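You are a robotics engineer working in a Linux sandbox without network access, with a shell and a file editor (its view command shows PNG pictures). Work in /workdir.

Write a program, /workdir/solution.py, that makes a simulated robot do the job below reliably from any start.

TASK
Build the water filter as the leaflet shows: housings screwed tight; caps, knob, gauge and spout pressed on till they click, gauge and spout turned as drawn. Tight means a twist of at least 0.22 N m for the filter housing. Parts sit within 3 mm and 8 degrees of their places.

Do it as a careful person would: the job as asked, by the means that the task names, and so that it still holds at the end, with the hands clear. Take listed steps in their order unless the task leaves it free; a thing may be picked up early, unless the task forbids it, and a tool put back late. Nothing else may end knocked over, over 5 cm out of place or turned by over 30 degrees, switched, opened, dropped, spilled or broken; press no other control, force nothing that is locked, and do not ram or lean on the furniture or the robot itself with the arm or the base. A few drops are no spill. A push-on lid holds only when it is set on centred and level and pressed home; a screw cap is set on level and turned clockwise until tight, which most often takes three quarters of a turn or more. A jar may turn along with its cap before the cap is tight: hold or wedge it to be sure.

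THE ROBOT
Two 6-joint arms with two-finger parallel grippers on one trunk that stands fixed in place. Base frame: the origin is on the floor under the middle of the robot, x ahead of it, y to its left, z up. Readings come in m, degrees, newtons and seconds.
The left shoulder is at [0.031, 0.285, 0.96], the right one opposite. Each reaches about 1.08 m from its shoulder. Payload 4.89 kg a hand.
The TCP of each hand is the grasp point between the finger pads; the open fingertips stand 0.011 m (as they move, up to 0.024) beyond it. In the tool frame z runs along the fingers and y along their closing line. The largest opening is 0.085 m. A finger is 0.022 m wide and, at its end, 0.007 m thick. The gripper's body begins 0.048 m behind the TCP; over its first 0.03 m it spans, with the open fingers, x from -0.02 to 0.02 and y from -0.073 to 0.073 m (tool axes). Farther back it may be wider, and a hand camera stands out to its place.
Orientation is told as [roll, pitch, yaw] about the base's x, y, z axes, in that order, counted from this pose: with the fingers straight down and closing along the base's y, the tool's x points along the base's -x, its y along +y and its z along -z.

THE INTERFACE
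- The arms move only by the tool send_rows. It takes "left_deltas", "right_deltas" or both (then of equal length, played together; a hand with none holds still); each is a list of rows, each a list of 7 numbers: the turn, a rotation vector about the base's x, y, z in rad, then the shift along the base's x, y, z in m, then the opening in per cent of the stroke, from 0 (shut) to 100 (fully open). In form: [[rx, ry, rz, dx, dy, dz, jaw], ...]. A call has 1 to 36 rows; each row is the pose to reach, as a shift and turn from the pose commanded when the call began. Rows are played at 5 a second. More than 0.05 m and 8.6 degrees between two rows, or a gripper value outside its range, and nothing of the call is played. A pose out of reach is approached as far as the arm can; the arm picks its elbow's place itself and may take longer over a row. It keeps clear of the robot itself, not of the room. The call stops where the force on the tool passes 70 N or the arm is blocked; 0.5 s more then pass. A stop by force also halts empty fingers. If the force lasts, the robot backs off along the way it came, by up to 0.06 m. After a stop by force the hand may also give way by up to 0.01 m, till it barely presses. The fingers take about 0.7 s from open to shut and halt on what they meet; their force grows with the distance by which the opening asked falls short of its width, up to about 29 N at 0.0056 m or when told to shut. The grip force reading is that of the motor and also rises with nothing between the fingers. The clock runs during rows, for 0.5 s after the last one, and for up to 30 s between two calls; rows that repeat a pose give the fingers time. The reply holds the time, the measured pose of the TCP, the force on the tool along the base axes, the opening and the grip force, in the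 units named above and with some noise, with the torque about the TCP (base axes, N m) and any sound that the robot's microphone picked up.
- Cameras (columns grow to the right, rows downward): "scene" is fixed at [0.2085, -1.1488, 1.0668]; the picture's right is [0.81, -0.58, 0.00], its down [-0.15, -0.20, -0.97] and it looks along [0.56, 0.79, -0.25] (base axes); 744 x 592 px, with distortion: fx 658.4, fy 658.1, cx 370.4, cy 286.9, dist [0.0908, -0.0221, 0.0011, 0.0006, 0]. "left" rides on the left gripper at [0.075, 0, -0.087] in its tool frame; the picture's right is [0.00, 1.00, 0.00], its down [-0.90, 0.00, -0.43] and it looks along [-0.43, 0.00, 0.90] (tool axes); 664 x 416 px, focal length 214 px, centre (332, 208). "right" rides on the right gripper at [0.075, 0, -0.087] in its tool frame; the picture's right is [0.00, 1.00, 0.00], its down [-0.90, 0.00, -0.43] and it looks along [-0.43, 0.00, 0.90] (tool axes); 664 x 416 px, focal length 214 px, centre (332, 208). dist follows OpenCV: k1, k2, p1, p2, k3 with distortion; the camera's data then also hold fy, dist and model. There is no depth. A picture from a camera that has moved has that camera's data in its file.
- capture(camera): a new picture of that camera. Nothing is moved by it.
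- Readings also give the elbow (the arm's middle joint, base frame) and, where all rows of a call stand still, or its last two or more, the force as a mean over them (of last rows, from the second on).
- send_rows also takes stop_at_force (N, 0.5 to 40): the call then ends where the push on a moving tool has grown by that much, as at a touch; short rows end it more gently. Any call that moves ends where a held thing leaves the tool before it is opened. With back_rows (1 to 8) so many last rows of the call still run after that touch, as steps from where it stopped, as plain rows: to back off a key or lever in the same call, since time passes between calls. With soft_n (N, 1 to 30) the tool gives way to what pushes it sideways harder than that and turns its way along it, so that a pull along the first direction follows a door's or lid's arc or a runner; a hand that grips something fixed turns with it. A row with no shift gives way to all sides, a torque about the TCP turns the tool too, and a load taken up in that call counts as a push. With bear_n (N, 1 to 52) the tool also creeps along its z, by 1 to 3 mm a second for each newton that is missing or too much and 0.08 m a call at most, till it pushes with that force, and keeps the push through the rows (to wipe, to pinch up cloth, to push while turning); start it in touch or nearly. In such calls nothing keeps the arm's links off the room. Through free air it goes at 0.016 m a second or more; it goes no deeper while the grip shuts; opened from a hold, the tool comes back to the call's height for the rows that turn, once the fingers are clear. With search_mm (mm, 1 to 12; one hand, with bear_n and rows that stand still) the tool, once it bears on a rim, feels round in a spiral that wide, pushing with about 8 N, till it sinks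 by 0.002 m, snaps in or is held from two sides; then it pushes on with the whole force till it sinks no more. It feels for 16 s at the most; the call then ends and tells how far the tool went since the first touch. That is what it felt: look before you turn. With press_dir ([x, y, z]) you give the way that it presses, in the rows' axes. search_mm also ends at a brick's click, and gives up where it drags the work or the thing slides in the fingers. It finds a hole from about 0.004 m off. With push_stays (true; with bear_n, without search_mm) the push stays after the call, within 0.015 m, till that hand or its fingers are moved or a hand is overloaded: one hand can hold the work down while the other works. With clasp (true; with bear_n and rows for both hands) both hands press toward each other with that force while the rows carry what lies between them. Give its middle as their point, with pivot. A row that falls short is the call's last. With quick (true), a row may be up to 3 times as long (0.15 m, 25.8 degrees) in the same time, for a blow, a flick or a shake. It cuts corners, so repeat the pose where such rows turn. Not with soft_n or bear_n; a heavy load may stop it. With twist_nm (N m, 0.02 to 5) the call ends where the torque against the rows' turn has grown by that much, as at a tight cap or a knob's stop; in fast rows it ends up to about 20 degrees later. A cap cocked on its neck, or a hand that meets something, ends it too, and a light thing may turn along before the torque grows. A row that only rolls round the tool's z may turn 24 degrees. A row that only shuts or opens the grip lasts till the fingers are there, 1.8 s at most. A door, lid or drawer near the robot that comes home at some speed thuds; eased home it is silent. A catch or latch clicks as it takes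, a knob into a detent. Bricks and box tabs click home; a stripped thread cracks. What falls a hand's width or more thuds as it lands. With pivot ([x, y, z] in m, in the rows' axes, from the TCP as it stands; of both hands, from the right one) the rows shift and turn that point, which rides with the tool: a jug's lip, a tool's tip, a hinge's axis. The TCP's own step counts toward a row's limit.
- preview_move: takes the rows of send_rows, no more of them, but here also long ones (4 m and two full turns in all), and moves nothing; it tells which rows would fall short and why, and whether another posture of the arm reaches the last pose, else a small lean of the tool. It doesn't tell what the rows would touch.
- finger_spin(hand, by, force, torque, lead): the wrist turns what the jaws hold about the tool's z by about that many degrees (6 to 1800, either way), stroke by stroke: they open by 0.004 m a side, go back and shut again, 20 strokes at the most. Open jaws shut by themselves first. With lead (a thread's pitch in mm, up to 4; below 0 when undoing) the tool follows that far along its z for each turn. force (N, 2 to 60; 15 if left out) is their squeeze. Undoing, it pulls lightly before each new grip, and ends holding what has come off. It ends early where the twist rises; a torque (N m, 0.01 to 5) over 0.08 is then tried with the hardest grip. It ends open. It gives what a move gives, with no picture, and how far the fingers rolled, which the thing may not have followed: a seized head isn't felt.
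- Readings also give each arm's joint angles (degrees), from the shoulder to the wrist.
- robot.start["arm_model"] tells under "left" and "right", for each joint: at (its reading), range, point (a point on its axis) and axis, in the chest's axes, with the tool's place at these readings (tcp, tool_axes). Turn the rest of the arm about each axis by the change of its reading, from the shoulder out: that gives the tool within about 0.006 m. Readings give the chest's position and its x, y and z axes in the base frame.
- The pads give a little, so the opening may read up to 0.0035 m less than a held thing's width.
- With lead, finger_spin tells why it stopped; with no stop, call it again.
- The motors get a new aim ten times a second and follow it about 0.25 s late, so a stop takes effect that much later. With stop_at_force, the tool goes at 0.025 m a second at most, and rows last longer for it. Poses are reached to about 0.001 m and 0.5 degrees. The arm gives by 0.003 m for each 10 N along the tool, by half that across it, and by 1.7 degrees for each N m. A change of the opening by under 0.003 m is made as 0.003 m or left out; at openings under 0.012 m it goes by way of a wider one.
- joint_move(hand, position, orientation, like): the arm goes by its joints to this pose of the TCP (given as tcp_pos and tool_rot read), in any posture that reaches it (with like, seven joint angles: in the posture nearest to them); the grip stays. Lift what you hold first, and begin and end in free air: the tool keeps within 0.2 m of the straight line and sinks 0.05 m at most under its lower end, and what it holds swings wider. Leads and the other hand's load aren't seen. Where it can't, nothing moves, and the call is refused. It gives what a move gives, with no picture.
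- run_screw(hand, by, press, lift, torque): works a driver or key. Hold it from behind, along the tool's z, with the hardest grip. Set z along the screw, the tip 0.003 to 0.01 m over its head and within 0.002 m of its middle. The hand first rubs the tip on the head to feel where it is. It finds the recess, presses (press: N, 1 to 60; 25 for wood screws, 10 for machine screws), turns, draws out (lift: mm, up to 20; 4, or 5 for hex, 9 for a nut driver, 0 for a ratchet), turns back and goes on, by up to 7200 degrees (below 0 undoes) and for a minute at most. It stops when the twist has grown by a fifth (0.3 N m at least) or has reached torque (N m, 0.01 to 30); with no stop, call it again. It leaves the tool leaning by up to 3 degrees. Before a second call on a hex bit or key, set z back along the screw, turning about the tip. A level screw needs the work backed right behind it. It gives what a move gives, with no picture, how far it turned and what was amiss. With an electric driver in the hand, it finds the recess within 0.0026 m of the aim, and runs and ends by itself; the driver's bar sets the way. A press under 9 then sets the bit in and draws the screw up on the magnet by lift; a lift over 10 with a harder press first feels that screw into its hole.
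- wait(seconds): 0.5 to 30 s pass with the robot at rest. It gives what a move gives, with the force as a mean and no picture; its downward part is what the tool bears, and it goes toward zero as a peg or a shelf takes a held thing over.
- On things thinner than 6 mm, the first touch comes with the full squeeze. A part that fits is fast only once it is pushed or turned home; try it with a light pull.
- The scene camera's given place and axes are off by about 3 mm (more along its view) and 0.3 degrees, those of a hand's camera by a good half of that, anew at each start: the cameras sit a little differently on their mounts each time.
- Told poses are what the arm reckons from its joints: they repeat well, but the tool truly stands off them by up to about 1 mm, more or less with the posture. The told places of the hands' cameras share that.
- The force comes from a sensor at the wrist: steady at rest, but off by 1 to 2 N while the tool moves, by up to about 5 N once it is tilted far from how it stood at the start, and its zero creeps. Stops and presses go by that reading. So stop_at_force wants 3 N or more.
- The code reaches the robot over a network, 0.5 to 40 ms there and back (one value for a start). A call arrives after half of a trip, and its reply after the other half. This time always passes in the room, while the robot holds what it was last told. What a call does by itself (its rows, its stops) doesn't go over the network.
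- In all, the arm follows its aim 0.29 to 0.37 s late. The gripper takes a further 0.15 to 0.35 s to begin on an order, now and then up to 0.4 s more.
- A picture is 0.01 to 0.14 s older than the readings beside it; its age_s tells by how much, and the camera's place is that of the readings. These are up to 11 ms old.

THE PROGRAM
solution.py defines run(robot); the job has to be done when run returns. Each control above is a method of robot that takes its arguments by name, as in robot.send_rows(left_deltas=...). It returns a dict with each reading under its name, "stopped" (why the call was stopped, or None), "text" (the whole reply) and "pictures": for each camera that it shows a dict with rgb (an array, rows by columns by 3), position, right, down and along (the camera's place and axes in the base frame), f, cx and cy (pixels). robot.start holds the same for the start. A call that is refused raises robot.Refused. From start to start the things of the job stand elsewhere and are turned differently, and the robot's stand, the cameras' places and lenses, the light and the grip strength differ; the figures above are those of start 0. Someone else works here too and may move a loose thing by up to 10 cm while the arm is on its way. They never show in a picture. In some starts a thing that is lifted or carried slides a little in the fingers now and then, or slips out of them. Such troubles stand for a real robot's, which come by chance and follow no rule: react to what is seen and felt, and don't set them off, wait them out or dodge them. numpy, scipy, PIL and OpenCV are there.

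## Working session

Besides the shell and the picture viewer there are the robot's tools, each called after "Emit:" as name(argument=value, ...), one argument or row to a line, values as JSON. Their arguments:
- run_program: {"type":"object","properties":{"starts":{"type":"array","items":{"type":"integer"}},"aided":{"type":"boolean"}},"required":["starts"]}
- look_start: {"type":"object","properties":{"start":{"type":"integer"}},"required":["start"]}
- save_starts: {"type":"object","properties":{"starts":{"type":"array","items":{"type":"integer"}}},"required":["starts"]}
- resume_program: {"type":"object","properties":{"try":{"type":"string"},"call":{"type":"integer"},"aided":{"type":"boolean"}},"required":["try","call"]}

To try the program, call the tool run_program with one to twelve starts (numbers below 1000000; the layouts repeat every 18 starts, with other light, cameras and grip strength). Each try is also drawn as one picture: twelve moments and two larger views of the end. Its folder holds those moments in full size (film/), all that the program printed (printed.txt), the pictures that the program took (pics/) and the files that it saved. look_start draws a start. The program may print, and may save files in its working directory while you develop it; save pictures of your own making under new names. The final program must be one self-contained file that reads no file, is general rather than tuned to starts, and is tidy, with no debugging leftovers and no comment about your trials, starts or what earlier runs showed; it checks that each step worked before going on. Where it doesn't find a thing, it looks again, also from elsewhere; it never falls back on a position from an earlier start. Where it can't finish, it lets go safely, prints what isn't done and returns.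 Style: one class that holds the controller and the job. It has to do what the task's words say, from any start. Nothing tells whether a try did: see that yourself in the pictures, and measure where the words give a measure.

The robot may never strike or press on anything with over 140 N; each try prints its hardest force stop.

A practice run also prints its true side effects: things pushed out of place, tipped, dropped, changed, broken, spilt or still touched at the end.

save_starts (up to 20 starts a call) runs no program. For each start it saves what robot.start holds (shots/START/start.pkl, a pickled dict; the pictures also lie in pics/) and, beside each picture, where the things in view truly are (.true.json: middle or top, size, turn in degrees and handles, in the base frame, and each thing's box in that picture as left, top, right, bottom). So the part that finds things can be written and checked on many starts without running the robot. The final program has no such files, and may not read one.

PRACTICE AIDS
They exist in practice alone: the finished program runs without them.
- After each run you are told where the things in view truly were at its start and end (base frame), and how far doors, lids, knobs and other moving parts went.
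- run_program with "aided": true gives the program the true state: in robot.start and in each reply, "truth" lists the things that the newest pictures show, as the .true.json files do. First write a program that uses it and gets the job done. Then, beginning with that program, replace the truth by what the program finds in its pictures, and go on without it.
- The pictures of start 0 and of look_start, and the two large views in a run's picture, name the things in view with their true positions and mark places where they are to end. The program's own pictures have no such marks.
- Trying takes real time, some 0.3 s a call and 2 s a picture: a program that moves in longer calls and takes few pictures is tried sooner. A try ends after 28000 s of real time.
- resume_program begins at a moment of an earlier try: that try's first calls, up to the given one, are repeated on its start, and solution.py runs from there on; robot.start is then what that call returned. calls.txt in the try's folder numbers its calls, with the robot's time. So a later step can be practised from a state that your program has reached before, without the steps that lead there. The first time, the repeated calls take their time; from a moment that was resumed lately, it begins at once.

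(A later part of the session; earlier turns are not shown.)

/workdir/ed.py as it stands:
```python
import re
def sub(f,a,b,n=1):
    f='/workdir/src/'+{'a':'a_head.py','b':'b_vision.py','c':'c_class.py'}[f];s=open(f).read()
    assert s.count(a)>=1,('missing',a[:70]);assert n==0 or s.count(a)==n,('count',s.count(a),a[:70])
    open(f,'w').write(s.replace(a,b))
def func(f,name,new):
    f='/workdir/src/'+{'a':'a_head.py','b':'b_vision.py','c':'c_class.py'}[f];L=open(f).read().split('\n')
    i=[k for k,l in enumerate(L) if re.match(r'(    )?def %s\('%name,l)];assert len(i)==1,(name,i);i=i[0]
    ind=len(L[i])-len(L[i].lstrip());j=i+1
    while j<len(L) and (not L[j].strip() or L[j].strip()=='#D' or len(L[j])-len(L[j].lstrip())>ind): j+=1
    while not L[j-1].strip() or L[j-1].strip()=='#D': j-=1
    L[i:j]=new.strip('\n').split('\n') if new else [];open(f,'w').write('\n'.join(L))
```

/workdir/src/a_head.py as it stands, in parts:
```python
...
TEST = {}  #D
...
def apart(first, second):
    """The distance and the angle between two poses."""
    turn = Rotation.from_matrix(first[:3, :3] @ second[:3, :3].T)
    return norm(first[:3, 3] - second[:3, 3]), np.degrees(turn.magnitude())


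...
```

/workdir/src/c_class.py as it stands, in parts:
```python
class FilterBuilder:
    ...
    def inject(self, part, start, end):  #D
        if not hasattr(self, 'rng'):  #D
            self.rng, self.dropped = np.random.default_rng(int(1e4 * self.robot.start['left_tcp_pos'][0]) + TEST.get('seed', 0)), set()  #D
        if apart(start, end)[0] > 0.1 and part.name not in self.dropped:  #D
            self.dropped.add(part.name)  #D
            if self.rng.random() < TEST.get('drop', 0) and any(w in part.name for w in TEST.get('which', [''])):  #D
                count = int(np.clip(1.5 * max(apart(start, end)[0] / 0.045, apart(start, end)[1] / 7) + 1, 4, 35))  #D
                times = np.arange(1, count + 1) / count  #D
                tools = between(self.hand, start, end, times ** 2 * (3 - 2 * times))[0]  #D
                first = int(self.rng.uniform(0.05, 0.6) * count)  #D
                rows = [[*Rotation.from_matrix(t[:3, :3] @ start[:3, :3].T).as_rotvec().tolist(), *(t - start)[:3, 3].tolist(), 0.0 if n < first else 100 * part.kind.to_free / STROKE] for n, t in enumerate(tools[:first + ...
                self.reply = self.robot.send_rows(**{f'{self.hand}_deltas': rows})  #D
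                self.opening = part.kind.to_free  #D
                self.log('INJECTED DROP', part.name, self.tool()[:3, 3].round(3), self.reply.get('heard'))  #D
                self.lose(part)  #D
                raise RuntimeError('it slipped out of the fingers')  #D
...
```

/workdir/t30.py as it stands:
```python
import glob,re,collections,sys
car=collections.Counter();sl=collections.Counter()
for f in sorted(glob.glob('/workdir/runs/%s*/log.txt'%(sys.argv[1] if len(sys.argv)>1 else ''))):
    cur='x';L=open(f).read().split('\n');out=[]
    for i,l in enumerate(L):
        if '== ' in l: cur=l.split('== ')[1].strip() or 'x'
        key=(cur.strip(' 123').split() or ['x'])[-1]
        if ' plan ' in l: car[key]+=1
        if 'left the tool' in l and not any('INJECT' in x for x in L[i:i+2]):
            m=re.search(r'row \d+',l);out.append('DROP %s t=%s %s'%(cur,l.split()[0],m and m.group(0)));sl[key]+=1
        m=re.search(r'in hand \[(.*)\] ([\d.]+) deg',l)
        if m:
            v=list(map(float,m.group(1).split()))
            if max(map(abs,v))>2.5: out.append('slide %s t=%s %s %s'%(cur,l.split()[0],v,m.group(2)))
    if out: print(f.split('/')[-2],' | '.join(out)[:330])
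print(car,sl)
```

View /workdir/m.png

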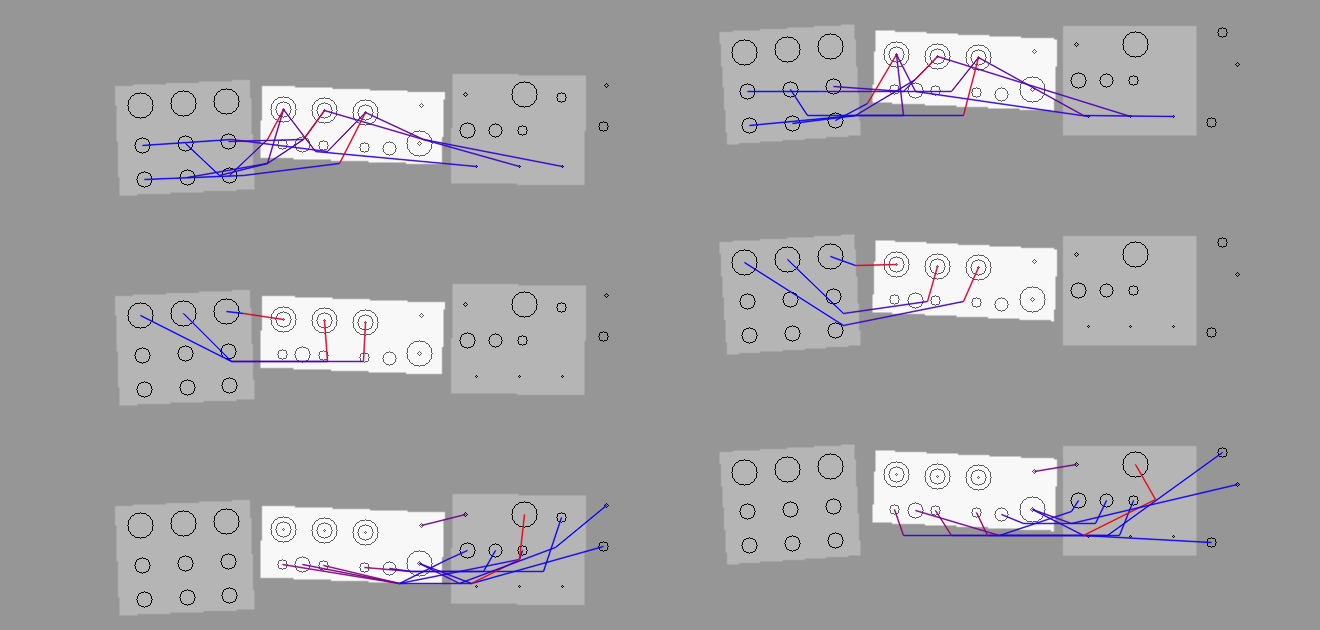

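```bash
cd /workdir && for r in runs/024_* runs/028_*; do echo "$(basename $r): $(grep -h 'SETBACK\|gone\|STOPPED' $r/log.txt | awk '{$2="";print}' | cut -c1-60 | head -5 | tr '\n' '|') search:$(awk '$1>80' $r/log.txt | grep -c ' search ')"; done; python3 t30.py 024; python3 t30.py 028; (python3 dry.py 0 2 > o1.txt 2>&1 & python3 dry.py 1 2 > o2.txt 2>&1; wait); cut -c1-60 o1.txt o2.txt; grep -c FAIL o1.txt o2.txt
```

```text
024_start1008:  search:0
024_start1009: 1245.4  SETBACK it does not go home| search:1
024_start1010:  search:0
024_start1011: 116.6  SETBACK it slipped out of the fingers| search:1
024_start1012:  search:0
024_start1014:  search:0
024_start1016:  search:1
024_start1018: 687.6  SETBACK the fingers did not close on it|729.0  SETBACK the fingers did not close on it| search:0
024_start1020: 984.1  SETBACK it is no longer where it was| search:1
024_start1022: 120.5  SETBACK it slipped out of the fingers|177.1  SETBACK it slipped out of the fingers|221.1  SETBACK there is no way to grip it|251.5  SETBACK there is no way to grip it|281.6  SETBACK there is no way to grip it| search:2
024_start1024: 340.8  SETBACK it slipped out of the fingers| search:2
024_start1025:  search:2
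028_start2016:  search:0
028_start2018:  search:0
028_start2021:  search:0
028_start2022:  search:0
028_start2023:  search:0
028_start2024:  search:0
028_start2025:  search:0
028_start2027:  search:0
028_start2029:  search:0
028_start2030:  search:0
028_start2031:  search:0
028_start2033:  search:0
024_start1011 DROP seal 2 t=116.6 row 8
024_start1022 slide seal 1 t=89.8 [-1.7, 0.3, 6.1] 0.1 | DROP seal 2 t=120.5 row 16 | DROP seal 2 t=177.1 row 12
024_start1024 DROP housing 1 t=340.8 row 5 | slide drip tray t=1256.8 [2.1, -0.1, 4.7] 1.5
Counter({'seal': 37, 'housing': 36, 'cap': 35, 'cartridge': 33, 'ring': 33, 'grid': 13, 'tray': 12, 'gauge': 11, 'knob': 11, 'spout': 11}) Counter({'seal': 3, 'housing': 1})
Counter() Counter()
_start1 901s 443 calls cpu 19: R0!5.0(4,5) R0!5.0(4,5) R0!5.
_start3 908s 440 calls cpu 19: R0!5.3(3,5) R0!5.3(3,5) R0!5.
_start5 892s 431 calls cpu 19: R0!5.0(4,5) R0!5.0(4,5) R0!5.
_start7 899s 433 calls cpu 21: L0!5.6(4,5) R0!5.1(4,5) R0!5.
start15 917s 437 calls cpu 18: R0!5.0(4,5) R0!5.0(4,5) R0!5.
start17 989s 468 calls cpu 33: R0!5.1(4,5) R0!5.1(4,5) R0!5.
_start2 928s 454 calls cpu 20: R10!7.4(3,4) R0!5.3(4,5) R0!5
_start4 896s 432 calls cpu 18: R0!5.3(3,5) R0!5.3(3,5) R0!5.
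_start6 907s 444 calls cpu 18: R0!5.4(4,5) R0!5.0(4,5) R0!5.
_start8 894s 434 calls cpu 18: R0!5.1(4,5) R0!5.1(4,5) R0!5.
start16 918s 441 calls cpu 19: R0!5.1(4,5) R0!5.0(4,5) R0!5.
start18 901s 436 calls cpu 19: R0!5.4(2,5) R0!5.4(2,5) R0!5.
o1.txt:0
o2.txt:0
grep: runs/028_start2016/log.txt: No such file or directory
awk: fatal: cannot open file `runs/028_start2016/log.txt' for reading: No such file or directory
grep: runs/028_start2018/log.txt: No such file or directory
awk: fatal: cannot open file `runs/028_start2018/log.txt' for reading: No such file or directory
grep: runs/028_start2021/log.txt: No such file or directory
awk: fatal: cannot open file `runs/028_start2021/log.txt' for reading: No such file or directory
grep: runs/028_start2022/log.txt: No such file or directory
awk: fatal: cannot open file `runs/028_start2022/log.txt' for reading: No such file or directory
grep: runs/028_start2023/log.txt: No such file or directory
awk: fatal: cannot open file `runs/028_start2023/log.txt' for reading: No such file or directory
grep: runs/028_start2024/log.txt: No such file or directory
awk: fatal: cannot open file `runs/028_start2024/log.txt' for reading: No such file or directory
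grep: runs/028_start2025/log.txt: No such file or directory
awk: fatal: cannot open file `runs/028_start2025/log.txt' for reading: No such file or directory
grep: runs/028_start2027/log.txt: No such file or directory
awk: fatal: cannot open file `runs/028_start2027/log.txt' for reading: No such file or directory
grep: runs/028_start2029/log.txt: No such file or directory
awk: fatal: cannot open file `runs/028_start2029/log.txt' for reading: No such file or directory
grep: runs/028_start2030/log.txt: No such file or directory
awk: fatal: cannot open file `runs/028_start2030/log.txt' for reading: No such file or directory
grep: runs/028_start2031/log.txt: No such file or directory
awk: fatal: cannot open file `runs/028_start2031/log.txt' for reading: No such file or directory
grep: runs/028_start2033/log.txt: No such file or directory
awk: fatal: cannot open file `runs/028_start2033/log.txt' for reading: No such file or directory
```

```bash
cd /workdir && for r in runs/028_*; do echo "$(basename $r): $(cat $r/printed.txt | cut -c1-90 | head -6 | tr '\n' '|')"; done; grep -h " search " runs/024_start10{09,16,20,25}/log.txt | awk '$1>80' | cut -c1-200; grep -B14 -A3 "no longer" runs/024_start1020/log.txt | cut -c1-170
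```

```text
028_start2016: The water filter is built.|
028_start2018: The water filter is built.|
028_start2021: The water filter is built.|
028_start2022: The water filter is built.|
028_start2023: gauge: it has slid too far in the fingers.|The water filter is built.|
028_start2024: mineral cartridge: it slipped out of the fingers.|housing 1: it slipped out of the fingers.|Stopped: the housing 1 was not found.|Not done: housing 1, housing 2, housing 3, white cap, black cap, blue cap, gauge, knob, dr|
028_start2025: housing 2: it slipped out of the fingers.|The water filter is built.|
028_start2027: The water filter is built.|
028_start2029: housing 1: it slipped out of the fingers.|The water filter is built.|
028_start2030: The water filter is built.|
028_start2031: The water filter is built.|
028_start2033: The water filter is built.|
1363.6    67    search drip grid [(0.44, 0, [730.0, -659.0, 727.0])]
 687.2    30    search housing 3 [(0.78, 0, [683.0, 205.0, 771.0])]
1039.1    40    search drip tray [(0.76, 0, [691.0, -302.0, 730.0])]
1132.2   105    search drip grid []
1187.2   178    search drip grid [(0.32, 0, [761.0, -501.0, 727.0]), (0.24, 150, [495.0, -599.0, 729.0])]
 963.7    36       base edges 265 0.44
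 963.7    36    base [-0.1  0. ] 0.44 [689.9  -1.4 736. ] tilt 0.0 yaw -94.7 
 967.0    36    * None stopped in row 8 (right hand): the force on the tool changed by as muc
 967.0    36    lowered: short 0.9 [1.  1.4 1.2]
 969.3    36    * snap None
 969.3    36    pressed 18 short -0.5 [-4.9 -0.9 18.9] placed
 973.0    36    confirm1 0.60 [641.9 -71.8 750.8] tilt 1.0 yaw -94.7 
 973.0    36       seat off [ 0.3 -0.3 -0.2] askew 0.0
 973.0    36 == drip tray
 977.5    36       ways [(np.float64(0.69), np.float64(0.43), np.float64(0.0), 0), (np.float64(0.59), np.float64(0.29), np.float64(-0.75), 180)]
 977.5    36    sight1 0.69 [ 750.9 -350.3  730. ] tilt 0.0 yaw -0.2 
 977.5    37    plan right cost 6.1 lean 20 yaw 90 -> -5 [-0.  -5.3 31.7] gaps 9 4
 984.1    37       ways [(np.float64(0.39), np.float64(0.25), np.float64(0.0), 0), (np.float64(0.36), np.float64(0.18), np.float64(-0.84), 180)]
 984.1    37    sight2 0.39 [ 751.  -350.2  730. ] tilt 0.0 yaw -0.2 
 984.1    37 SETBACK it is no longer where it was
 984.1    37 == drip tray
 995.3    37       base edges 1115 0.44
 995.3    37    base [0.  0.2] 0.44 [690.   -1.1 736. ] tilt 0.0 yaw -94.7 
```

```bash
cd /workdir && ls runs/031_start5 | grep -v "^d_\|^k_" ; grep -h "^TEST" runs/031_start5/*.py 2>/dev/null | cut -c1-600; cat build.py; cat > e15.py <<'EOF'
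from ed import *
sub('c', '''        if apart(start, end)[0] > 0.1 and part.name not in self.dropped:  #D
            self.dropped.add(part.name)  #D
            if self.rng.random() < TEST.get('drop', 0) and any(w in part.name for w in TEST.get('which', [''])):  #D
''', '''        if apart(start, end)[0] > 0.04 and part.name not in self.dropped:  #D
            if self.rng.random() < TEST.get('drop', 0) * (0.15 + apart(start, end)[0] / 0.4) and any(w in part.name for w in TEST.get('which', [''])):  #D
                self.dropped.add(part.name)  #D
''')
EOF
python3 e15.py; for r in runs/031_*; do echo "$(basename $r): $(grep -h '== ' $r/log.txt | awk '{print $4,$5}' | uniq | tr '\n' ',') $(tail -1 $r/log.txt | awk '{print $1}')"; done
```

```text
calls.txt
film
film.png
ground.npy
log.txt
pics
printed.txt
solution.py
TEST = {'drop':0.7,'until':1000,'seed':11,'groups':[(['cartridge','ring','housing'],['housing']),(['seal','cartridge'],['seal','cartridge']),(['cap','gauge','knob'],['cap','gauge','knob']),(['cartridge','housing'],['housing']),(['cartridge','ring'],['cartridge','ring']),(['tray','grid','spout'],['tray','grid','spout'])]}  #D
import glob,sys
s=''.join(open(f).read() for f in sorted(glob.glob('/workdir/src/*.py')))
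if 'final' in sys.argv: s=''.join(l for l in s.splitlines(True) if not l.rstrip().endswith('#D'))
for a in sys.argv[1:]:
    if a.startswith('{'): s=s.replace('TEST = {}','TEST = '+a)
compile(s,'solution.py','exec');open('/workdir/solution.py','w').write(s);print(len(s.splitlines()),'lines')
031_start10: sediment cartridge,carbon cartridge,mineral cartridge,centring ring,housing 1,housing 2,housing 3, 904.0
031_start13: drip tray,drip grid,spout , 349.6
031_start14: white cap,black cap,blue cap,gauge ,knob , 710.6
031_start15: sediment cartridge,carbon cartridge,mineral cartridge,centring ring, 1122.3
031_start17: seal 1,seal 2,seal 3,sediment cartridge,carbon cartridge,mineral cartridge, 560.4
031_start3: drip tray,drip grid,spout , 953.5
031_start4: sediment cartridge,carbon cartridge,mineral cartridge,centring ring, 510.4
031_start5: sediment cartridge,carbon cartridge,mineral cartridge,housing 1,housing 2, 1186.9
031_start6: sediment cartridge,carbon cartridge,mineral cartridge,centring ring,housing 1,housing 2,housing 3, 944.4
031_start7: sediment cartridge,carbon cartridge,mineral cartridge,centring ring,housing 1,housing 2, 1143.5
031_start8: seal 1,seal 2,seal 3,sediment cartridge,carbon cartridge,mineral cartridge, 653.7
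031_start9: white cap,black cap,blue cap,gauge ,knob , 483.9
```

```bash
cd /workdir && python3 build.py "{'drop':0.75,'until':1000,'seed':21,'groups':[(['cartridge','ring','housing'],['housing']),(['seal','cartridge'],['seal','cartridge']),(['cap','gauge','knob'],['cap','gauge','knob']),(['cartridge','housing'],['housing']),(['cartridge','housing'],['cartridge','housing']),(['tray','grid','spout'],['tray','grid','spout'])]}"
```

```text
1847 lines
```

Emit:
run_program(
  starts=[2,6,7,16,5,0,15,9,3,17],
  aided=true,
)

```text
start 2: the program ran to its end; ended at 1017 s after 433 calls; force stops 0; side effects: none; picture: runs/032_start2/film.png
truly, at the start (base frame, m): water filter base middle [0.864, -0.106, 0.736], turned -92.0 degrees; seal ring middle [0.758, -0.526, 0.728], turned 0.0 degrees; sediment cartridge middle [0.815, 0.257, 0.764], turned 179.0 degrees; centring ring middle [0.748, 0.344, 0.724], turned 179.0 degrees; seal ring middle [0.758, -0.44, 0.728], turned 0.0 degrees; carbon cartridge middle [0.814, 0.171, 0.764], turned 179.0 degrees; centring ring middle [0.747, 0.258, 0.724], turned 179.0 degrees; seal ring middle [0.758, -0.354, 0.728], turned 0.0 degrees; mineral cartridge middle [0.816, 0.343, 0.764], turned 179.0 degrees; centring ring middle [0.746, 0.172, 0.724], turned 179.0 degrees; drip tray middle [0.902, -0.45, 0.73], turned 0.0 degrees; drip grid middle [0.847, -0.564, 0.736], turned -94.0 degrees; filter housing middle [0.896, 0.342, 0.771], turned 179.0 degrees; drain cap middle [0.83, -0.445, 0.727], turned 0.0 degrees; filter housing middle [0.895, 0.256, 0.771], turned 179.0 degrees; drain cap middle [0.791, -0.628, 0.719], turned 172.0 degrees
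truly, at the end (base frame, m): water filter base middle [0.865, -0.105, 0.736], turned -92.0 degrees; seal ring middle [0.758, -0.526, 0.728], turned 0.0 degrees; sediment cartridge middle [0.899, 0.034, 0.783], turned 177.0 degrees; centring ring middle [0.892, -0.13, 0.821], turned 157.0 degrees; seal ring middle [0.758, -0.44, 0.728], turned 0.0 degrees; carbon cartridge middle [0.895, -0.048, 0.783], turned 176.0 degrees; centring ring middle [0.896, -0.048, 0.821], turned 169.0 degrees; seal ring middle [0.758, -0.354, 0.728], turned 0.0 degrees; mineral cartridge middle [0.892, -0.13, 0.783], turned 167.0 degrees; centring ring middle [0.9, 0.033, 0.821], turned 177.0 degrees; drip tray middle [0.902, -0.45, 0.73], turned 0.0 degrees; drip grid middle [0.847, -0.564, 0.736], turned -94.0 degrees; filter housing middle [0.892, -0.13, 0.795], turned -142.0 degrees; drain cap middle [0.83, -0.445, 0.727], turned 0.0 degrees; filter housing middle [0.896, -0.048, 0.795], turned 137.0 degrees; drain cap middle [0.791, -0.628, 0.719], turned 172.0 degrees
housing 1: it slipped out of the fingers.
housing 3: it slipped out of the fingers.
Not done: seal 1, seal 2, seal 3, white cap, black cap, blue cap, gauge, knob, drip tray, drip grid, spout.

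start 6: the program ran to its end; ended at 960 s after 424 calls; force stops 0; side effects: none; picture: runs/032_start6/film.png
truly, at the start (base frame, m): water filter base middle [0.798, -0.061, 0.736], turned -93.0 degrees; seal ring middle [0.708, -0.476, 0.728], turned 0.0 degrees; sediment cartridge middle [0.763, 0.289, 0.764], turned -176.0 degrees; centring ring middle [0.689, 0.37, 0.724], turned -176.0 degrees; seal ring middle [0.708, -0.39, 0.728], turned 0.0 degrees; carbon cartridge middle [0.769, 0.203, 0.764], turned -176.0 degrees; centring ring middle [0.695, 0.284, 0.724], turned -176.0 degrees; seal ring middle [0.708, -0.304, 0.728], turned 0.0 degrees; mineral cartridge middle [0.757, 0.375, 0.764], turned -176.0 degrees; centring ring middle [0.701, 0.199, 0.724], turned -176.0 degrees; drip tray middle [0.852, -0.4, 0.73], turned 0.0 degrees; drip grid middle [0.812, -0.604, 0.727], turned -154.0 degrees; filter housing middle [0.837, 0.38, 0.771], turned -176.0 degrees; drain cap middle [0.78, -0.395, 0.727], turned 0.0 degrees; filter housing middle [0.843, 0.294, 0.771], turned -176.0 degrees; drain cap middle [0.875, -0.574, 0.719], turned -84.0 degrees
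truly, at the end (base frame, m): water filter base middle [0.798, -0.061, 0.736], turned -93.0 degrees; seal ring middle [0.708, -0.476, 0.728], turned 0.0 degrees; sediment cartridge middle [0.832, 0.078, 0.783], turned 177.0 degrees; centring ring middle [0.825, -0.086, 0.821], turned 171.0 degrees; seal ring middle [0.708, -0.39, 0.728], turned 0.0 degrees; carbon cartridge middle [0.828, -0.004, 0.783], turned -179.0 degrees; centring ring middle [0.829, -0.005, 0.821], turned -180.0 degrees; seal ring middle [0.708, -0.304, 0.728], turned 0.0 degrees; mineral cartridge middle [0.825, -0.086, 0.783], turned -179.0 degrees; centring ring middle [0.832, 0.077, 0.821], turned 179.0 degrees; drip tray middle [0.852, -0.4, 0.73], turned 0.0 degrees; drip grid middle [0.812, -0.604, 0.727], turned -154.0 degrees; filter housing middle [0.825, -0.086, 0.795], turned 157.0 degrees; drain cap middle [0.78, -0.395, 0.727], turned 0.0 degrees; filter housing middle [0.828, -0.004, 0.795], turned -144.0 degrees; drain cap middle [0.875, -0.574, 0.719], turned -84.0 degrees
housing 1: it slipped out of the fingers.
housing 2: it slipped out of the fingers.
housing 3: it slipped out of the fingers.
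Not done: seal 1, seal 2, seal 3, white cap, black cap, blue cap, gauge, knob, drip tray, drip grid, spout.

start 7: the program ran to its end; ended at 1484 s after 572 calls; force stops 0; side effects: wf housing0 on the floor; picture: runs/032_start7/film.png
truly, at the start (base frame, m): water filter base middle [0.732, 0.053, 0.736], turned -93.0 degrees; seal ring middle [0.658, -0.376, 0.728], turned 0.0 degrees; sediment cartridge middle [0.706, 0.406, 0.764], turned -179.0 degrees; centring ring middle [0.637, 0.491, 0.724], turned -179.0 degrees; seal ring middle [0.658, -0.29, 0.728], turned 0.0 degrees; carbon cartridge middle [0.708, 0.32, 0.764], turned -179.0 degrees; centring ring middle [0.638, 0.405, 0.724], turned -179.0 degrees; seal ring middle [0.658, -0.204, 0.728], turned 0.0 degrees; mineral cartridge middle [0.705, 0.492, 0.764], turned -179.0 degrees; centring ring middle [0.64, 0.319, 0.724], turned -179.0 degrees; drip tray middle [0.802, -0.3, 0.73], turned 0.0 degrees; drip grid middle [0.771, -0.41, 0.736], turned -1.0 degrees; filter housing middle [0.785, 0.494, 0.771], turned -179.0 degrees; drain cap middle [0.73, -0.295, 0.727], turned 0.0 degrees; filter housing middle [0.786, 0.408, 0.771], turned -179.0 degrees; drain cap middle [0.815, -0.486, 0.719], turned -6.0 degrees
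truly, at the end (base frame, m): water filter base middle [0.731, 0.055, 0.736], turned -92.0 degrees; seal ring middle [0.658, -0.376, 0.728], turned 0.0 degrees; sediment cartridge middle [0.765, 0.194, 0.783], turned 178.0 degrees; centring ring middle [0.758, 0.03, 0.821], turned 179.0 degrees; seal ring middle [0.658, -0.29, 0.728], turned 0.0 degrees; carbon cartridge middle [0.761, 0.112, 0.783], turned 179.0 degrees; centring ring middle [0.761, 0.113, 0.821], turned 179.0 degrees; seal ring middle [0.658, -0.204, 0.728], turned 0.0 degrees; mineral cartridge middle [0.759, 0.03, 0.783], turned 179.0 degrees; centring ring middle [0.765, 0.194, 0.821], turned 178.0 degrees; drip tray middle [0.802, -0.3, 0.73], turned 0.0 degrees; drip grid middle [0.771, -0.41, 0.736], turned -1.0 degrees; filter housing middle [0.313, 0.258, 0.027], turned 0.0 degrees; drain cap middle [0.73, -0.295, 0.727], turned 0.0 degrees; filter housing middle [0.761, 0.112, 0.795], turned -151.0 degrees; drain cap middle [0.815, -0.486, 0.719], turned -6.0 degrees
housing 1: it slipped out of the fingers.
housing 3: it slipped out of the fingers.
GAVE UP housing 3 the housing 3 was not found
Not done: seal 1, seal 2, seal 3, housing 3, white cap, black cap, blue cap, gauge, knob, drip tray, drip grid, spout.

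start 16: the program ran to its end; ended at 1015 s after 420 calls; force stops 0; side effects: none; picture: runs/032_start16/film.png
truly, at the start (base frame, m): water filter base middle [0.812, -0.109, 0.736], turned -87.0 degrees; seal ring middle [0.708, -0.526, 0.728], turned 0.0 degrees; sediment cartridge middle [0.758, 0.242, 0.764], turned 176.0 degrees; centring ring middle [0.697, 0.333, 0.724], turned 176.0 degrees; seal ring middle [0.708, -0.44, 0.728], turned 0.0 degrees; carbon cartridge middle [0.752, 0.156, 0.764], turned 176.0 degrees; centring ring middle [0.69, 0.247, 0.724], turned 176.0 degrees; seal ring middle [0.708, -0.354, 0.728], turned 0.0 degrees; mineral cartridge middle [0.764, 0.328, 0.764], turned 176.0 degrees; centring ring middle [0.684, 0.161, 0.724], turned 176.0 degrees; drip tray middle [0.852, -0.45, 0.73], turned 0.0 degrees; drip grid middle [0.75, -0.616, 0.727], turned 44.0 degrees; filter housing middle [0.844, 0.322, 0.771], turned 176.0 degrees; drain cap middle [0.78, -0.445, 0.727], turned 0.0 degrees; filter housing middle [0.838, 0.236, 0.771], turned 176.0 degrees; drain cap middle [0.859, -0.619, 0.719], turned 12.0 degrees
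truly, at the end (base frame, m): water filter base middle [0.814, -0.109, 0.736], turned -87.0 degrees; seal ring middle [0.708, -0.526, 0.728], turned 0.0 degrees; sediment cartridge middle [0.835, 0.032, 0.783], turned 179.0 degrees; centring ring middle [0.843, -0.132, 0.821], turned 159.0 degrees; seal ring middle [0.708, -0.44, 0.728], turned 0.0 degrees; carbon cartridge middle [0.839, -0.05, 0.783], turned 178.0 degrees; centring ring middle [0.839, -0.05, 0.821], turned 167.0 degrees; seal ring middle [0.708, -0.354, 0.728], turned 0.0 degrees; mineral cartridge middle [0.843, -0.132, 0.783], turned 169.0 degrees; centring ring middle [0.835, 0.032, 0.821], turned 169.0 degrees; drip tray middle [0.852, -0.45, 0.73], turned 0.0 degrees; drip grid middle [0.75, -0.616, 0.727], turned 44.0 degrees; filter housing middle [0.844, 0.322, 0.771], turned 176.0 degrees; drain cap middle [0.78, -0.445, 0.727], turned 0.0 degrees; filter housing middle [0.839, -0.05, 0.795], turned 145.0 degrees; drain cap middle [0.859, -0.619, 0.719], turned 12.0 degrees
housing 1: it slipped out of the fingers.
housing 1: it slipped out of the fingers.
housing 2: it slipped out of the fingers.
Not done: seal 1, seal 2, seal 3, housing 3, white cap, black cap, blue cap, gauge, knob, drip tray, drip grid, spout.

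start 5: the program ran to its end; ended at 892 s after 363 calls; force stops 0; side effects: none; picture: runs/032_start5/film.png
truly, at the start (base frame, m): water filter base middle [0.706, -0.098, 0.736], turned -86.0 degrees; seal ring middle [0.608, -0.526, 0.728], turned 0.0 degrees; sediment cartridge middle [0.668, 0.24, 0.764], turned 180.0 degrees; centring ring middle [0.6, 0.326, 0.724], turned 180.0 degrees; seal ring middle [0.608, -0.44, 0.728], turned 0.0 degrees; carbon cartridge middle [0.668, 0.154, 0.764], turned 180.0 degrees; centring ring middle [0.6, 0.24, 0.724], turned 180.0 degrees; seal ring middle [0.608, -0.354, 0.728], turned 0.0 degrees; mineral cartridge middle [0.668, 0.326, 0.764], turned 180.0 degrees; centring ring middle [0.6, 0.154, 0.724], turned 180.0 degrees; drip tray middle [0.752, -0.45, 0.73], turned 0.0 degrees; drip grid middle [0.665, -0.594, 0.727], turned 92.0 degrees; filter housing middle [0.748, 0.326, 0.771], turned 180.0 degrees; drain cap middle [0.68, -0.445, 0.727], turned 0.0 degrees; filter housing middle [0.748, 0.24, 0.771], turned 180.0 degrees; drain cap middle [0.696, -0.507, 0.727], turned 71.0 degrees
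truly, at the end (base frame, m): water filter base middle [0.706, -0.097, 0.736], turned -87.0 degrees; seal ring middle [0.608, -0.526, 0.728], turned 0.0 degrees; sediment cartridge middle [0.726, 0.044, 0.783], turned -177.0 degrees; centring ring middle [0.6, 0.326, 0.724], turned 180.0 degrees; seal ring middle [0.608, -0.44, 0.728], turned 0.0 degrees; carbon cartridge middle [0.731, -0.038, 0.783], turned -177.0 degrees; centring ring middle [0.6, 0.24, 0.724], turned 180.0 degrees; seal ring middle [0.608, -0.354, 0.728], turned 0.0 degrees; mineral cartridge middle [0.736, -0.12, 0.783], turned -177.0 degrees; centring ring middle [0.6, 0.154, 0.724], turned 180.0 degrees; drip tray middle [0.752, -0.45, 0.73], turned 0.0 degrees; drip grid middle [0.665, -0.594, 0.727], turned 92.0 degrees; filter housing middle [0.736, -0.12, 0.795], turned 151.0 degrees; drain cap middle [0.68, -0.445, 0.727], turned 0.0 degrees; filter housing middle [0.731, -0.038, 0.795], turned 152.0 degrees; drain cap middle [0.696, -0.507, 0.727], turned 71.0 degrees
housing 2: it slipped out of the fingers.
housing 3: it slipped out of the fingers.
Not done: seal 1, seal 2, seal 3, centring ring 1, centring ring 2, centring ring 3, white cap, black cap, blue cap, gauge, knob, drip tray, drip grid, spout.

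start 0: the program ran to its end; ended at 1152 s after 490 calls; force stops 0; side effects: wf cartridge2 on the floor; picture: runs/032_start0/film.png
truly, at the start (base frame, m): water filter base middle [0.767, -0.091, 0.736], turned -93.0 degrees; seal ring middle [0.681, -0.522, 0.728], turned 5.0 degrees; sediment cartridge middle [0.695, 0.246, 0.764], turned -179.0 degrees; centring ring middle [0.626, 0.331, 0.724], turned -179.0 degrees; seal ring middle [0.674, -0.436, 0.728], turned 5.0 degrees; carbon cartridge middle [0.697, 0.16, 0.764], turned -179.0 degrees; centring ring middle [0.627, 0.245, 0.724], turned -179.0 degrees; seal ring middle [0.667, -0.35, 0.728], turned 5.0 degrees; mineral cartridge middle [0.694, 0.332, 0.764], turned -179.0 degrees; centring ring middle [0.629, 0.159, 0.724], turned -179.0 degrees; drip tray middle [0.818, -0.434, 0.73], turned 5.0 degrees; drip grid middle [0.732, -0.636, 0.727], turned -147.0 degrees; filter housing middle [0.774, 0.333, 0.771], turned -179.0 degrees; drain cap middle [0.746, -0.435, 0.727], turned 5.0 degrees; filter housing middle [0.775, 0.247, 0.771], turned -179.0 degrees; drain cap middle [0.647, -0.594, 0.719], turned -175.0 degrees
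truly, at the end (base frame, m): water filter base middle [0.768, -0.092, 0.736], turned -93.0 degrees; seal ring middle [0.681, -0.522, 0.728], turned 5.0 degrees; sediment cartridge middle [0.803, 0.046, 0.783], turned -168.0 degrees; centring ring middle [0.626, 0.331, 0.724], turned -179.0 degrees; seal ring middle [0.674, -0.436, 0.728], turned 5.0 degrees; carbon cartridge middle [0.799, -0.036, 0.783], turned 178.0 degrees; centring ring middle [0.627, 0.245, 0.724], turned -179.0 degrees; seal ring middle [0.667, -0.35, 0.728], turned 5.0 degrees; centring ring middle [0.629, 0.159, 0.724], turned -179.0 degrees; drip tray middle [0.818, -0.434, 0.73], turned 5.0 degrees; drip grid middle [0.732, -0.636, 0.727], turned -147.0 degrees; filter housing middle [0.795, -0.117, 0.795], turned 148.0 degrees; drain cap middle [0.746, -0.435, 0.727], turned 5.0 degrees; filter housing middle [0.799, -0.035, 0.795], turned -151.0 degrees; drain cap middle [0.647, -0.594, 0.719], turned -175.0 degrees; filter housing middle [0.803, 0.046, 0.795], turned 178.0 degrees
sediment cartridge: it slipped out of the fingers.
mineral cartridge: it slipped out of the fingers.
GAVE UP mineral cartridge the mineral cartridge was not found
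housing 2: it slipped out of the fingers.
Not done: seal 1, seal 2, seal 3, mineral cartridge, centring ring 1, centring ring 2, centring ring 3, white cap, black cap, blue cap, gauge, knob, drip tray, drip grid, spout.

start 15: the program ran to its end; ended at 1187 s after 466 calls; force stops 0; side effects: none; picture: runs/032_start15/film.png
truly, at the start (base frame, m): water filter base middle [0.735, -0.157, 0.736], turned -89.0 degrees; seal ring middle [0.608, -0.576, 0.728], turned 0.0 degrees; sediment cartridge middle [0.668, 0.203, 0.764], turned 177.0 degrees; centring ring middle [0.604, 0.293, 0.724], turned 177.0 degrees; seal ring middle [0.608, -0.49, 0.728], turned 0.0 degrees; carbon cartridge middle [0.663, 0.117, 0.764], turned 177.0 degrees; centring ring middle [0.6, 0.207, 0.724], turned 177.0 degrees; seal ring middle [0.608, -0.404, 0.728], turned 0.0 degrees; mineral cartridge middle [0.672, 0.289, 0.764], turned 177.0 degrees; centring ring middle [0.595, 0.121, 0.724], turned 177.0 degrees; drip tray middle [0.752, -0.5, 0.73], turned 0.0 degrees; drip grid middle [0.679, -0.551, 0.736], turned -89.0 degrees; filter housing middle [0.752, 0.285, 0.771], turned 177.0 degrees; drain cap middle [0.68, -0.495, 0.727], turned 0.0 degrees; filter housing middle [0.748, 0.199, 0.771], turned 177.0 degrees; drain cap middle [0.679, -0.659, 0.718], turned 31.0 degrees
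truly, at the end (base frame, m): water filter base middle [0.735, -0.157, 0.736], turned -89.0 degrees; seal ring middle [0.608, -0.576, 0.728], turned 0.0 degrees; sediment cartridge middle [0.759, -0.015, 0.783], turned -178.0 degrees; centring ring middle [0.604, 0.293, 0.724], turned 177.0 degrees; seal ring middle [0.608, -0.49, 0.728], turned 0.0 degrees; carbon cartridge middle [0.761, -0.098, 0.783], turned 177.0 degrees; centring ring middle [0.6, 0.207, 0.724], turned 177.0 degrees; seal ring middle [0.608, -0.404, 0.728], turned 0.0 degrees; mineral cartridge middle [0.764, -0.18, 0.783], turned 1.0 degrees; centring ring middle [0.595, 0.121, 0.724], turned 177.0 degrees; drip tray middle [0.752, -0.5, 0.73], turned 0.0 degrees; drip grid middle [0.679, -0.551, 0.736], turned -89.0 degrees; filter housing middle [0.752, 0.285, 0.771], turned 177.0 degrees; drain cap middle [0.68, -0.495, 0.727], turned 0.0 degrees; filter housing middle [0.761, -0.098, 0.795], turned 172.0 degrees; drain cap middle [0.679, -0.659, 0.718], turned 31.0 degrees
carbon cartridge: it slipped out of the fingers.
mineral cartridge: it slipped out of the fingers.
housing 1: it slipped out of the fingers.
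GAVE UP housing 1 the housing 1 was not found
housing 2: it slipped out of the fingers.
Not done: seal 1, seal 2, seal 3, centring ring 1, centring ring 2, centring ring 3, housing 1, housing 3, white cap, black cap, blue cap, gauge, knob, drip tray, drip grid, spout.

start 9: the program ran to its end; ended at 1579 s after 589 calls; force stops 0; side effects: wf gauge on the floor; picture: runs/032_start9/film.png
truly, at the start (base frame, m): water filter base middle [0.697, 0.004, 0.736], turned -88.0 degrees; seal ring middle [0.619, -0.413, 0.728], turned -1.0 degrees; sediment cartridge middle [0.659, 0.367, 0.764], turned -175.0 degrees; centring ring middle [0.583, 0.446, 0.724], turned -175.0 degrees; seal ring middle [0.621, -0.327, 0.728], turned -1.0 degrees; carbon cartridge middle [0.668, 0.282, 0.764], turned -175.0 degrees; centring ring middle [0.592, 0.361, 0.724], turned -175.0 degrees; seal ring middle [0.622, -0.241, 0.728], turned -1.0 degrees; mineral cartridge middle [0.651, 0.453, 0.764], turned -175.0 degrees; centring ring middle [0.6, 0.275, 0.724], turned -175.0 degrees; drip tray middle [0.764, -0.34, 0.73], turned -1.0 degrees; drip grid middle [0.656, -0.52, 0.727], turned 105.0 degrees; filter housing middle [0.731, 0.46, 0.771], turned -175.0 degrees; drain cap middle [0.693, -0.334, 0.727], turned -1.0 degrees; filter housing middle [0.739, 0.375, 0.771], turned -175.0 degrees; drain cap middle [0.548, -0.463, 0.719], turned 1.0 degrees
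truly, at the end (base frame, m): water filter base middle [0.699, 0.004, 0.736], turned -87.0 degrees; seal ring middle [0.619, -0.413, 0.728], turned -1.0 degrees; sediment cartridge middle [0.659, 0.367, 0.764], turned -175.0 degrees; centring ring middle [0.583, 0.446, 0.724], turned -175.0 degrees; seal ring middle [0.621, -0.327, 0.728], turned -1.0 degrees; carbon cartridge middle [0.668, 0.282, 0.764], turned -175.0 degrees; centring ring middle [0.592, 0.361, 0.724], turned -175.0 degrees; seal ring middle [0.622, -0.241, 0.728], turned -1.0 degrees; mineral cartridge middle [0.651, 0.453, 0.764], turned -175.0 degrees; centring ring middle [0.6, 0.275, 0.724], turned -175.0 degrees; drip tray middle [0.764, -0.34, 0.73], turned -1.0 degrees; drip grid middle [0.656, -0.52, 0.727], turned 105.0 degrees; filter housing middle [0.731, 0.46, 0.771], turned -175.0 degrees; drain cap middle [0.563, -0.057, 0.721], turned -7.0 degrees; filter housing middle [0.739, 0.375, 0.771], turned -175.0 degrees; drain cap middle [0.655, 0.06, 0.747], turned 5.0 degrees
white cap: it slipped out of the fingers.
GAVE UP white cap the white cap was not found
black cap: it slipped out of the fingers.
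blue cap: it slipped out of the fingers.
gauge: it slipped out of the fingers.
GAVE UP gauge the gauge was not found
Not done: seal 1, seal 2, seal 3, sediment cartridge, carbon cartridge, mineral cartridge, centring ring 1, centring ring 2, centring ring 3, housing 1, housing 2, housing 3, white cap, gauge, knob, drip tray, drip grid, spout.

start 3: the program ran to its end; ended at 337 s after 159 calls; force stops 0; side effects: none; picture: runs/032_start3/film.png
truly, at the start (base frame, m): water filter base middle [0.76, -0.05, 0.736], turned -90.0 degrees; seal ring middle [0.659, -0.47, 0.728], turned -2.0 degrees; sediment cartridge middle [0.697, 0.319, 0.764], turned 179.0 degrees; centring ring middle [0.63, 0.406, 0.724], turned 179.0 degrees; seal ring middle [0.663, -0.384, 0.728], turned -2.0 degrees; carbon cartridge middle [0.695, 0.233, 0.764], turned 179.0 degrees; centring ring middle [0.629, 0.32, 0.724], turned 179.0 degrees; seal ring middle [0.667, -0.298, 0.728], turned -2.0 degrees; mineral cartridge middle [0.698, 0.405, 0.764], turned 179.0 degrees; centring ring middle [0.627, 0.234, 0.724], turned 179.0 degrees; drip tray middle [0.806, -0.4, 0.73], turned -2.0 degrees; drip grid middle [0.822, -0.508, 0.737], turned 26.0 degrees; filter housing middle [0.778, 0.403, 0.771], turned 179.0 degrees; drain cap middle [0.735, -0.392, 0.727], turned -2.0 degrees; filter housing middle [0.777, 0.317, 0.771], turned 179.0 degrees; drain cap middle [0.778, -0.615, 0.719], turned 73.0 degrees
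truly, at the end (base frame, m): water filter base middle [0.76, -0.05, 0.736], turned -90.0 degrees; seal ring middle [0.659, -0.47, 0.728], turned -2.0 degrees; sediment cartridge middle [0.697, 0.319, 0.764], turned 179.0 degrees; centring ring middle [0.63, 0.406, 0.724], turned 179.0 degrees; seal ring middle [0.663, -0.384, 0.728], turned -2.0 degrees; carbon cartridge middle [0.695, 0.233, 0.764], turned 179.0 degrees; centring ring middle [0.629, 0.32, 0.724], turned 179.0 degrees; seal ring middle [0.666, -0.299, 0.728], turned -1.0 degrees; mineral cartridge middle [0.698, 0.405, 0.764], turned 179.0 degrees; centring ring middle [0.627, 0.234, 0.724], turned 179.0 degrees; drip tray middle [0.731, -0.184, 0.749], turned 180.0 degrees; drip grid middle [0.731, -0.184, 0.759], turned 91.0 degrees; filter housing middle [0.778, 0.403, 0.771], turned 179.0 degrees; drain cap middle [0.735, -0.392, 0.728], turned -2.0 degrees; filter housing middle [0.777, 0.317, 0.771], turned 179.0 degrees; drain cap middle [0.778, -0.615, 0.719], turned 73.0 degrees
drip tray: it slipped out of the fingers.
drip grid: it slipped out of the fingers.
Not done: seal 1, seal 2, seal 3, sediment cartridge, carbon cartridge, mineral cartridge, centring ring 1, centring ring 2, centring ring 3, housing 1, housing 2, housing 3, white cap, black cap, blue cap, gauge, knob.

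start 17: the program ran to its end; ended at 1032 s after 408 calls; force stops 0; side effects: wf cartridge0 on the floor; picture: runs/032_start17/film.png
truly, at the start (base frame, m): water filter base middle [0.701, -0.012, 0.736], turned -91.0 degrees; seal ring middle [0.628, -0.432, 0.728], turned -1.0 degrees; sediment cartridge middle [0.649, 0.356, 0.764], turned -178.0 degrees; centring ring middle [0.578, 0.44, 0.724], turned -178.0 degrees; seal ring middle [0.629, -0.346, 0.728], turned -1.0 degrees; carbon cartridge middle [0.651, 0.27, 0.764], turned -178.0 degrees; centring ring middle [0.581, 0.354, 0.724], turned -178.0 degrees; seal ring middle [0.63, -0.26, 0.728], turned -1.0 degrees; mineral cartridge middle [0.646, 0.442, 0.764], turned -178.0 degrees; centring ring middle [0.583, 0.268, 0.724], turned -178.0 degrees; drip tray middle [0.773, -0.358, 0.73], turned -1.0 degrees; drip grid middle [0.759, -0.5, 0.732], turned -12.0 degrees; filter housing middle [0.726, 0.444, 0.771], turned -178.0 degrees; drain cap middle [0.701, -0.352, 0.727], turned -1.0 degrees; filter housing middle [0.729, 0.358, 0.771], turned -178.0 degrees; drain cap middle [0.546, -0.37, 0.719], turned 149.0 degrees
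truly, at the end (base frame, m): water filter base middle [0.701, -0.012, 0.736], turned -91.0 degrees; seal ring middle [0.728, -0.037, 0.74], turned -31.0 degrees; sediment cartridge middle [0.512, 0.116, 0.017], turned 94.0 degrees; centring ring middle [0.578, 0.44, 0.724], turned -178.0 degrees; seal ring middle [0.73, 0.047, 0.74], turned -90.0 degrees; carbon cartridge middle [0.73, 0.046, 0.783], turned -180.0 degrees; centring ring middle [0.581, 0.354, 0.724], turned -178.0 degrees; seal ring middle [0.732, 0.128, 0.74], turned 14.0 degrees; mineral cartridge middle [0.646, 0.442, 0.764], turned -178.0 degrees; centring ring middle [0.583, 0.268, 0.724], turned -178.0 degrees; drip tray middle [0.773, -0.357, 0.73], turned -1.0 degrees; drip grid middle [0.759, -0.5, 0.732], turned -12.0 degrees; filter housing middle [0.726, 0.444, 0.771], turned -178.0 degrees; drain cap middle [0.701, -0.352, 0.727], turned -1.0 degrees; filter housing middle [0.729, 0.358, 0.771], turned -178.0 degrees; drain cap middle [0.546, -0.37, 0.719], turned 149.0 degrees
seal 1: it slipped out of the fingers.
seal 3: it slipped out of the fingers.
sediment cartridge: it slipped out of the fingers.
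GAVE UP sediment cartridge the sediment cartridge was not found
carbon cartridge: it slipped out of the fingers.
Not done: sediment cartridge, mineral cartridge, centring ring 1, centring ring 2, centring ring 3, housing 1, housing 2, housing 3, white cap, black cap, blue cap, gauge, knob, drip tray, drip grid, spout.
```

```bash
cd /workdir; for r in runs/032_*; do echo "## $(basename $r)"; grep -h "INJECTED\|GAVE UP\|left the tool" $r/log.txt | cut -c1-130; done
```

```text
## 032_start0
  88.6    21 INJECTED DROP sediment cartridge [0.644 0.213 0.818] None
 213.1    31 INJECTED DROP mineral cartridge [ 0.714 -0.075  0.853] thud
 544.8    96 GAVE UP mineral cartridge the mineral cartridge was not found
 742.0    98 INJECTED DROP housing 2 [0.739 0.172 0.841] None
## 032_start15
 132.4    22 INJECTED DROP carbon cartridge [0.674 0.042 0.842] None
 220.4    30 INJECTED DROP mineral cartridge [0.631 0.111 0.817] None
 365.7    44 INJECTED DROP housing 1 [ 0.76  -0.016  0.937] None
 911.7   966 GAVE UP housing 1 the housing 1 was not found
 960.0   966 INJECTED DROP housing 2 [0.691 0.098 0.841] None
## 032_start16
 260.1    27 INJECTED DROP housing 1 [0.829 0.112 0.845] None
 324.8    35    * None stopped in row 3 (left hand): the held thing left the tool; the comman
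 675.4   197 INJECTED DROP housing 2 [0.767 0.17  0.841] None
## 032_start17
  95.2    21 INJECTED DROP seal 1 [ 0.594 -0.157  0.782] None
 217.2    26 INJECTED DROP seal 3 [ 0.595 -0.259  0.771] None
 309.0    29 INJECTED DROP sediment cartridge [0.588 0.221 0.817] None
 905.8   716 GAVE UP sediment cartridge the sediment cartridge was not found
 957.0   716 INJECTED DROP carbon cartridge [0.718 0.081 0.853] None
## 032_start2
 331.9    31 INJECTED DROP housing 1 [0.874 0.11  0.847] None
 773.5    42 INJECTED DROP housing 3 [0.787 0.171 0.84 ] None
## 032_start3
 103.0    23 INJECTED DROP drip tray [ 0.717 -0.224  0.8  ] None
 205.0    41 INJECTED DROP drip grid [ 0.719 -0.441  0.787] None
## 032_start5
 344.1    25 INJECTED DROP housing 2 [0.68  0.186 0.841] None
 580.8    36 INJECTED DROP housing 3 [0.68  0.229 0.841] None
## 032_start6
 259.4    27 INJECTED DROP housing 1 [0.832 0.077 0.937] None
 476.2    33 INJECTED DROP housing 2 [0.739 0.191 0.84 ] None
 714.4    42 INJECTED DROP housing 3 [0.77  0.281 0.841] None
## 032_start7
 281.9    25 INJECTED DROP housing 1 [0.765 0.194 0.937] thud
 865.3   100 INJECTED DROP housing 3 [0.678 0.107 0.865] thud
1449.4  1262 GAVE UP housing 3 the housing 3 was not found
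## 032_start9
  94.7    21 INJECTED DROP white cap [ 0.654 -0.089  0.796] None
 695.6   546 GAVE UP white cap the white cap was not found
 741.5   546 INJECTED DROP black cap [ 0.557 -0.249  0.763] None
 837.3   552 INJECTED DROP blue cap [ 0.692 -0.384  0.775] None
 979.3   561 INJECTED DROP gauge [ 0.657 -0.089  0.806] None
1544.5  1550 GAVE UP gauge the gauge was not found
```

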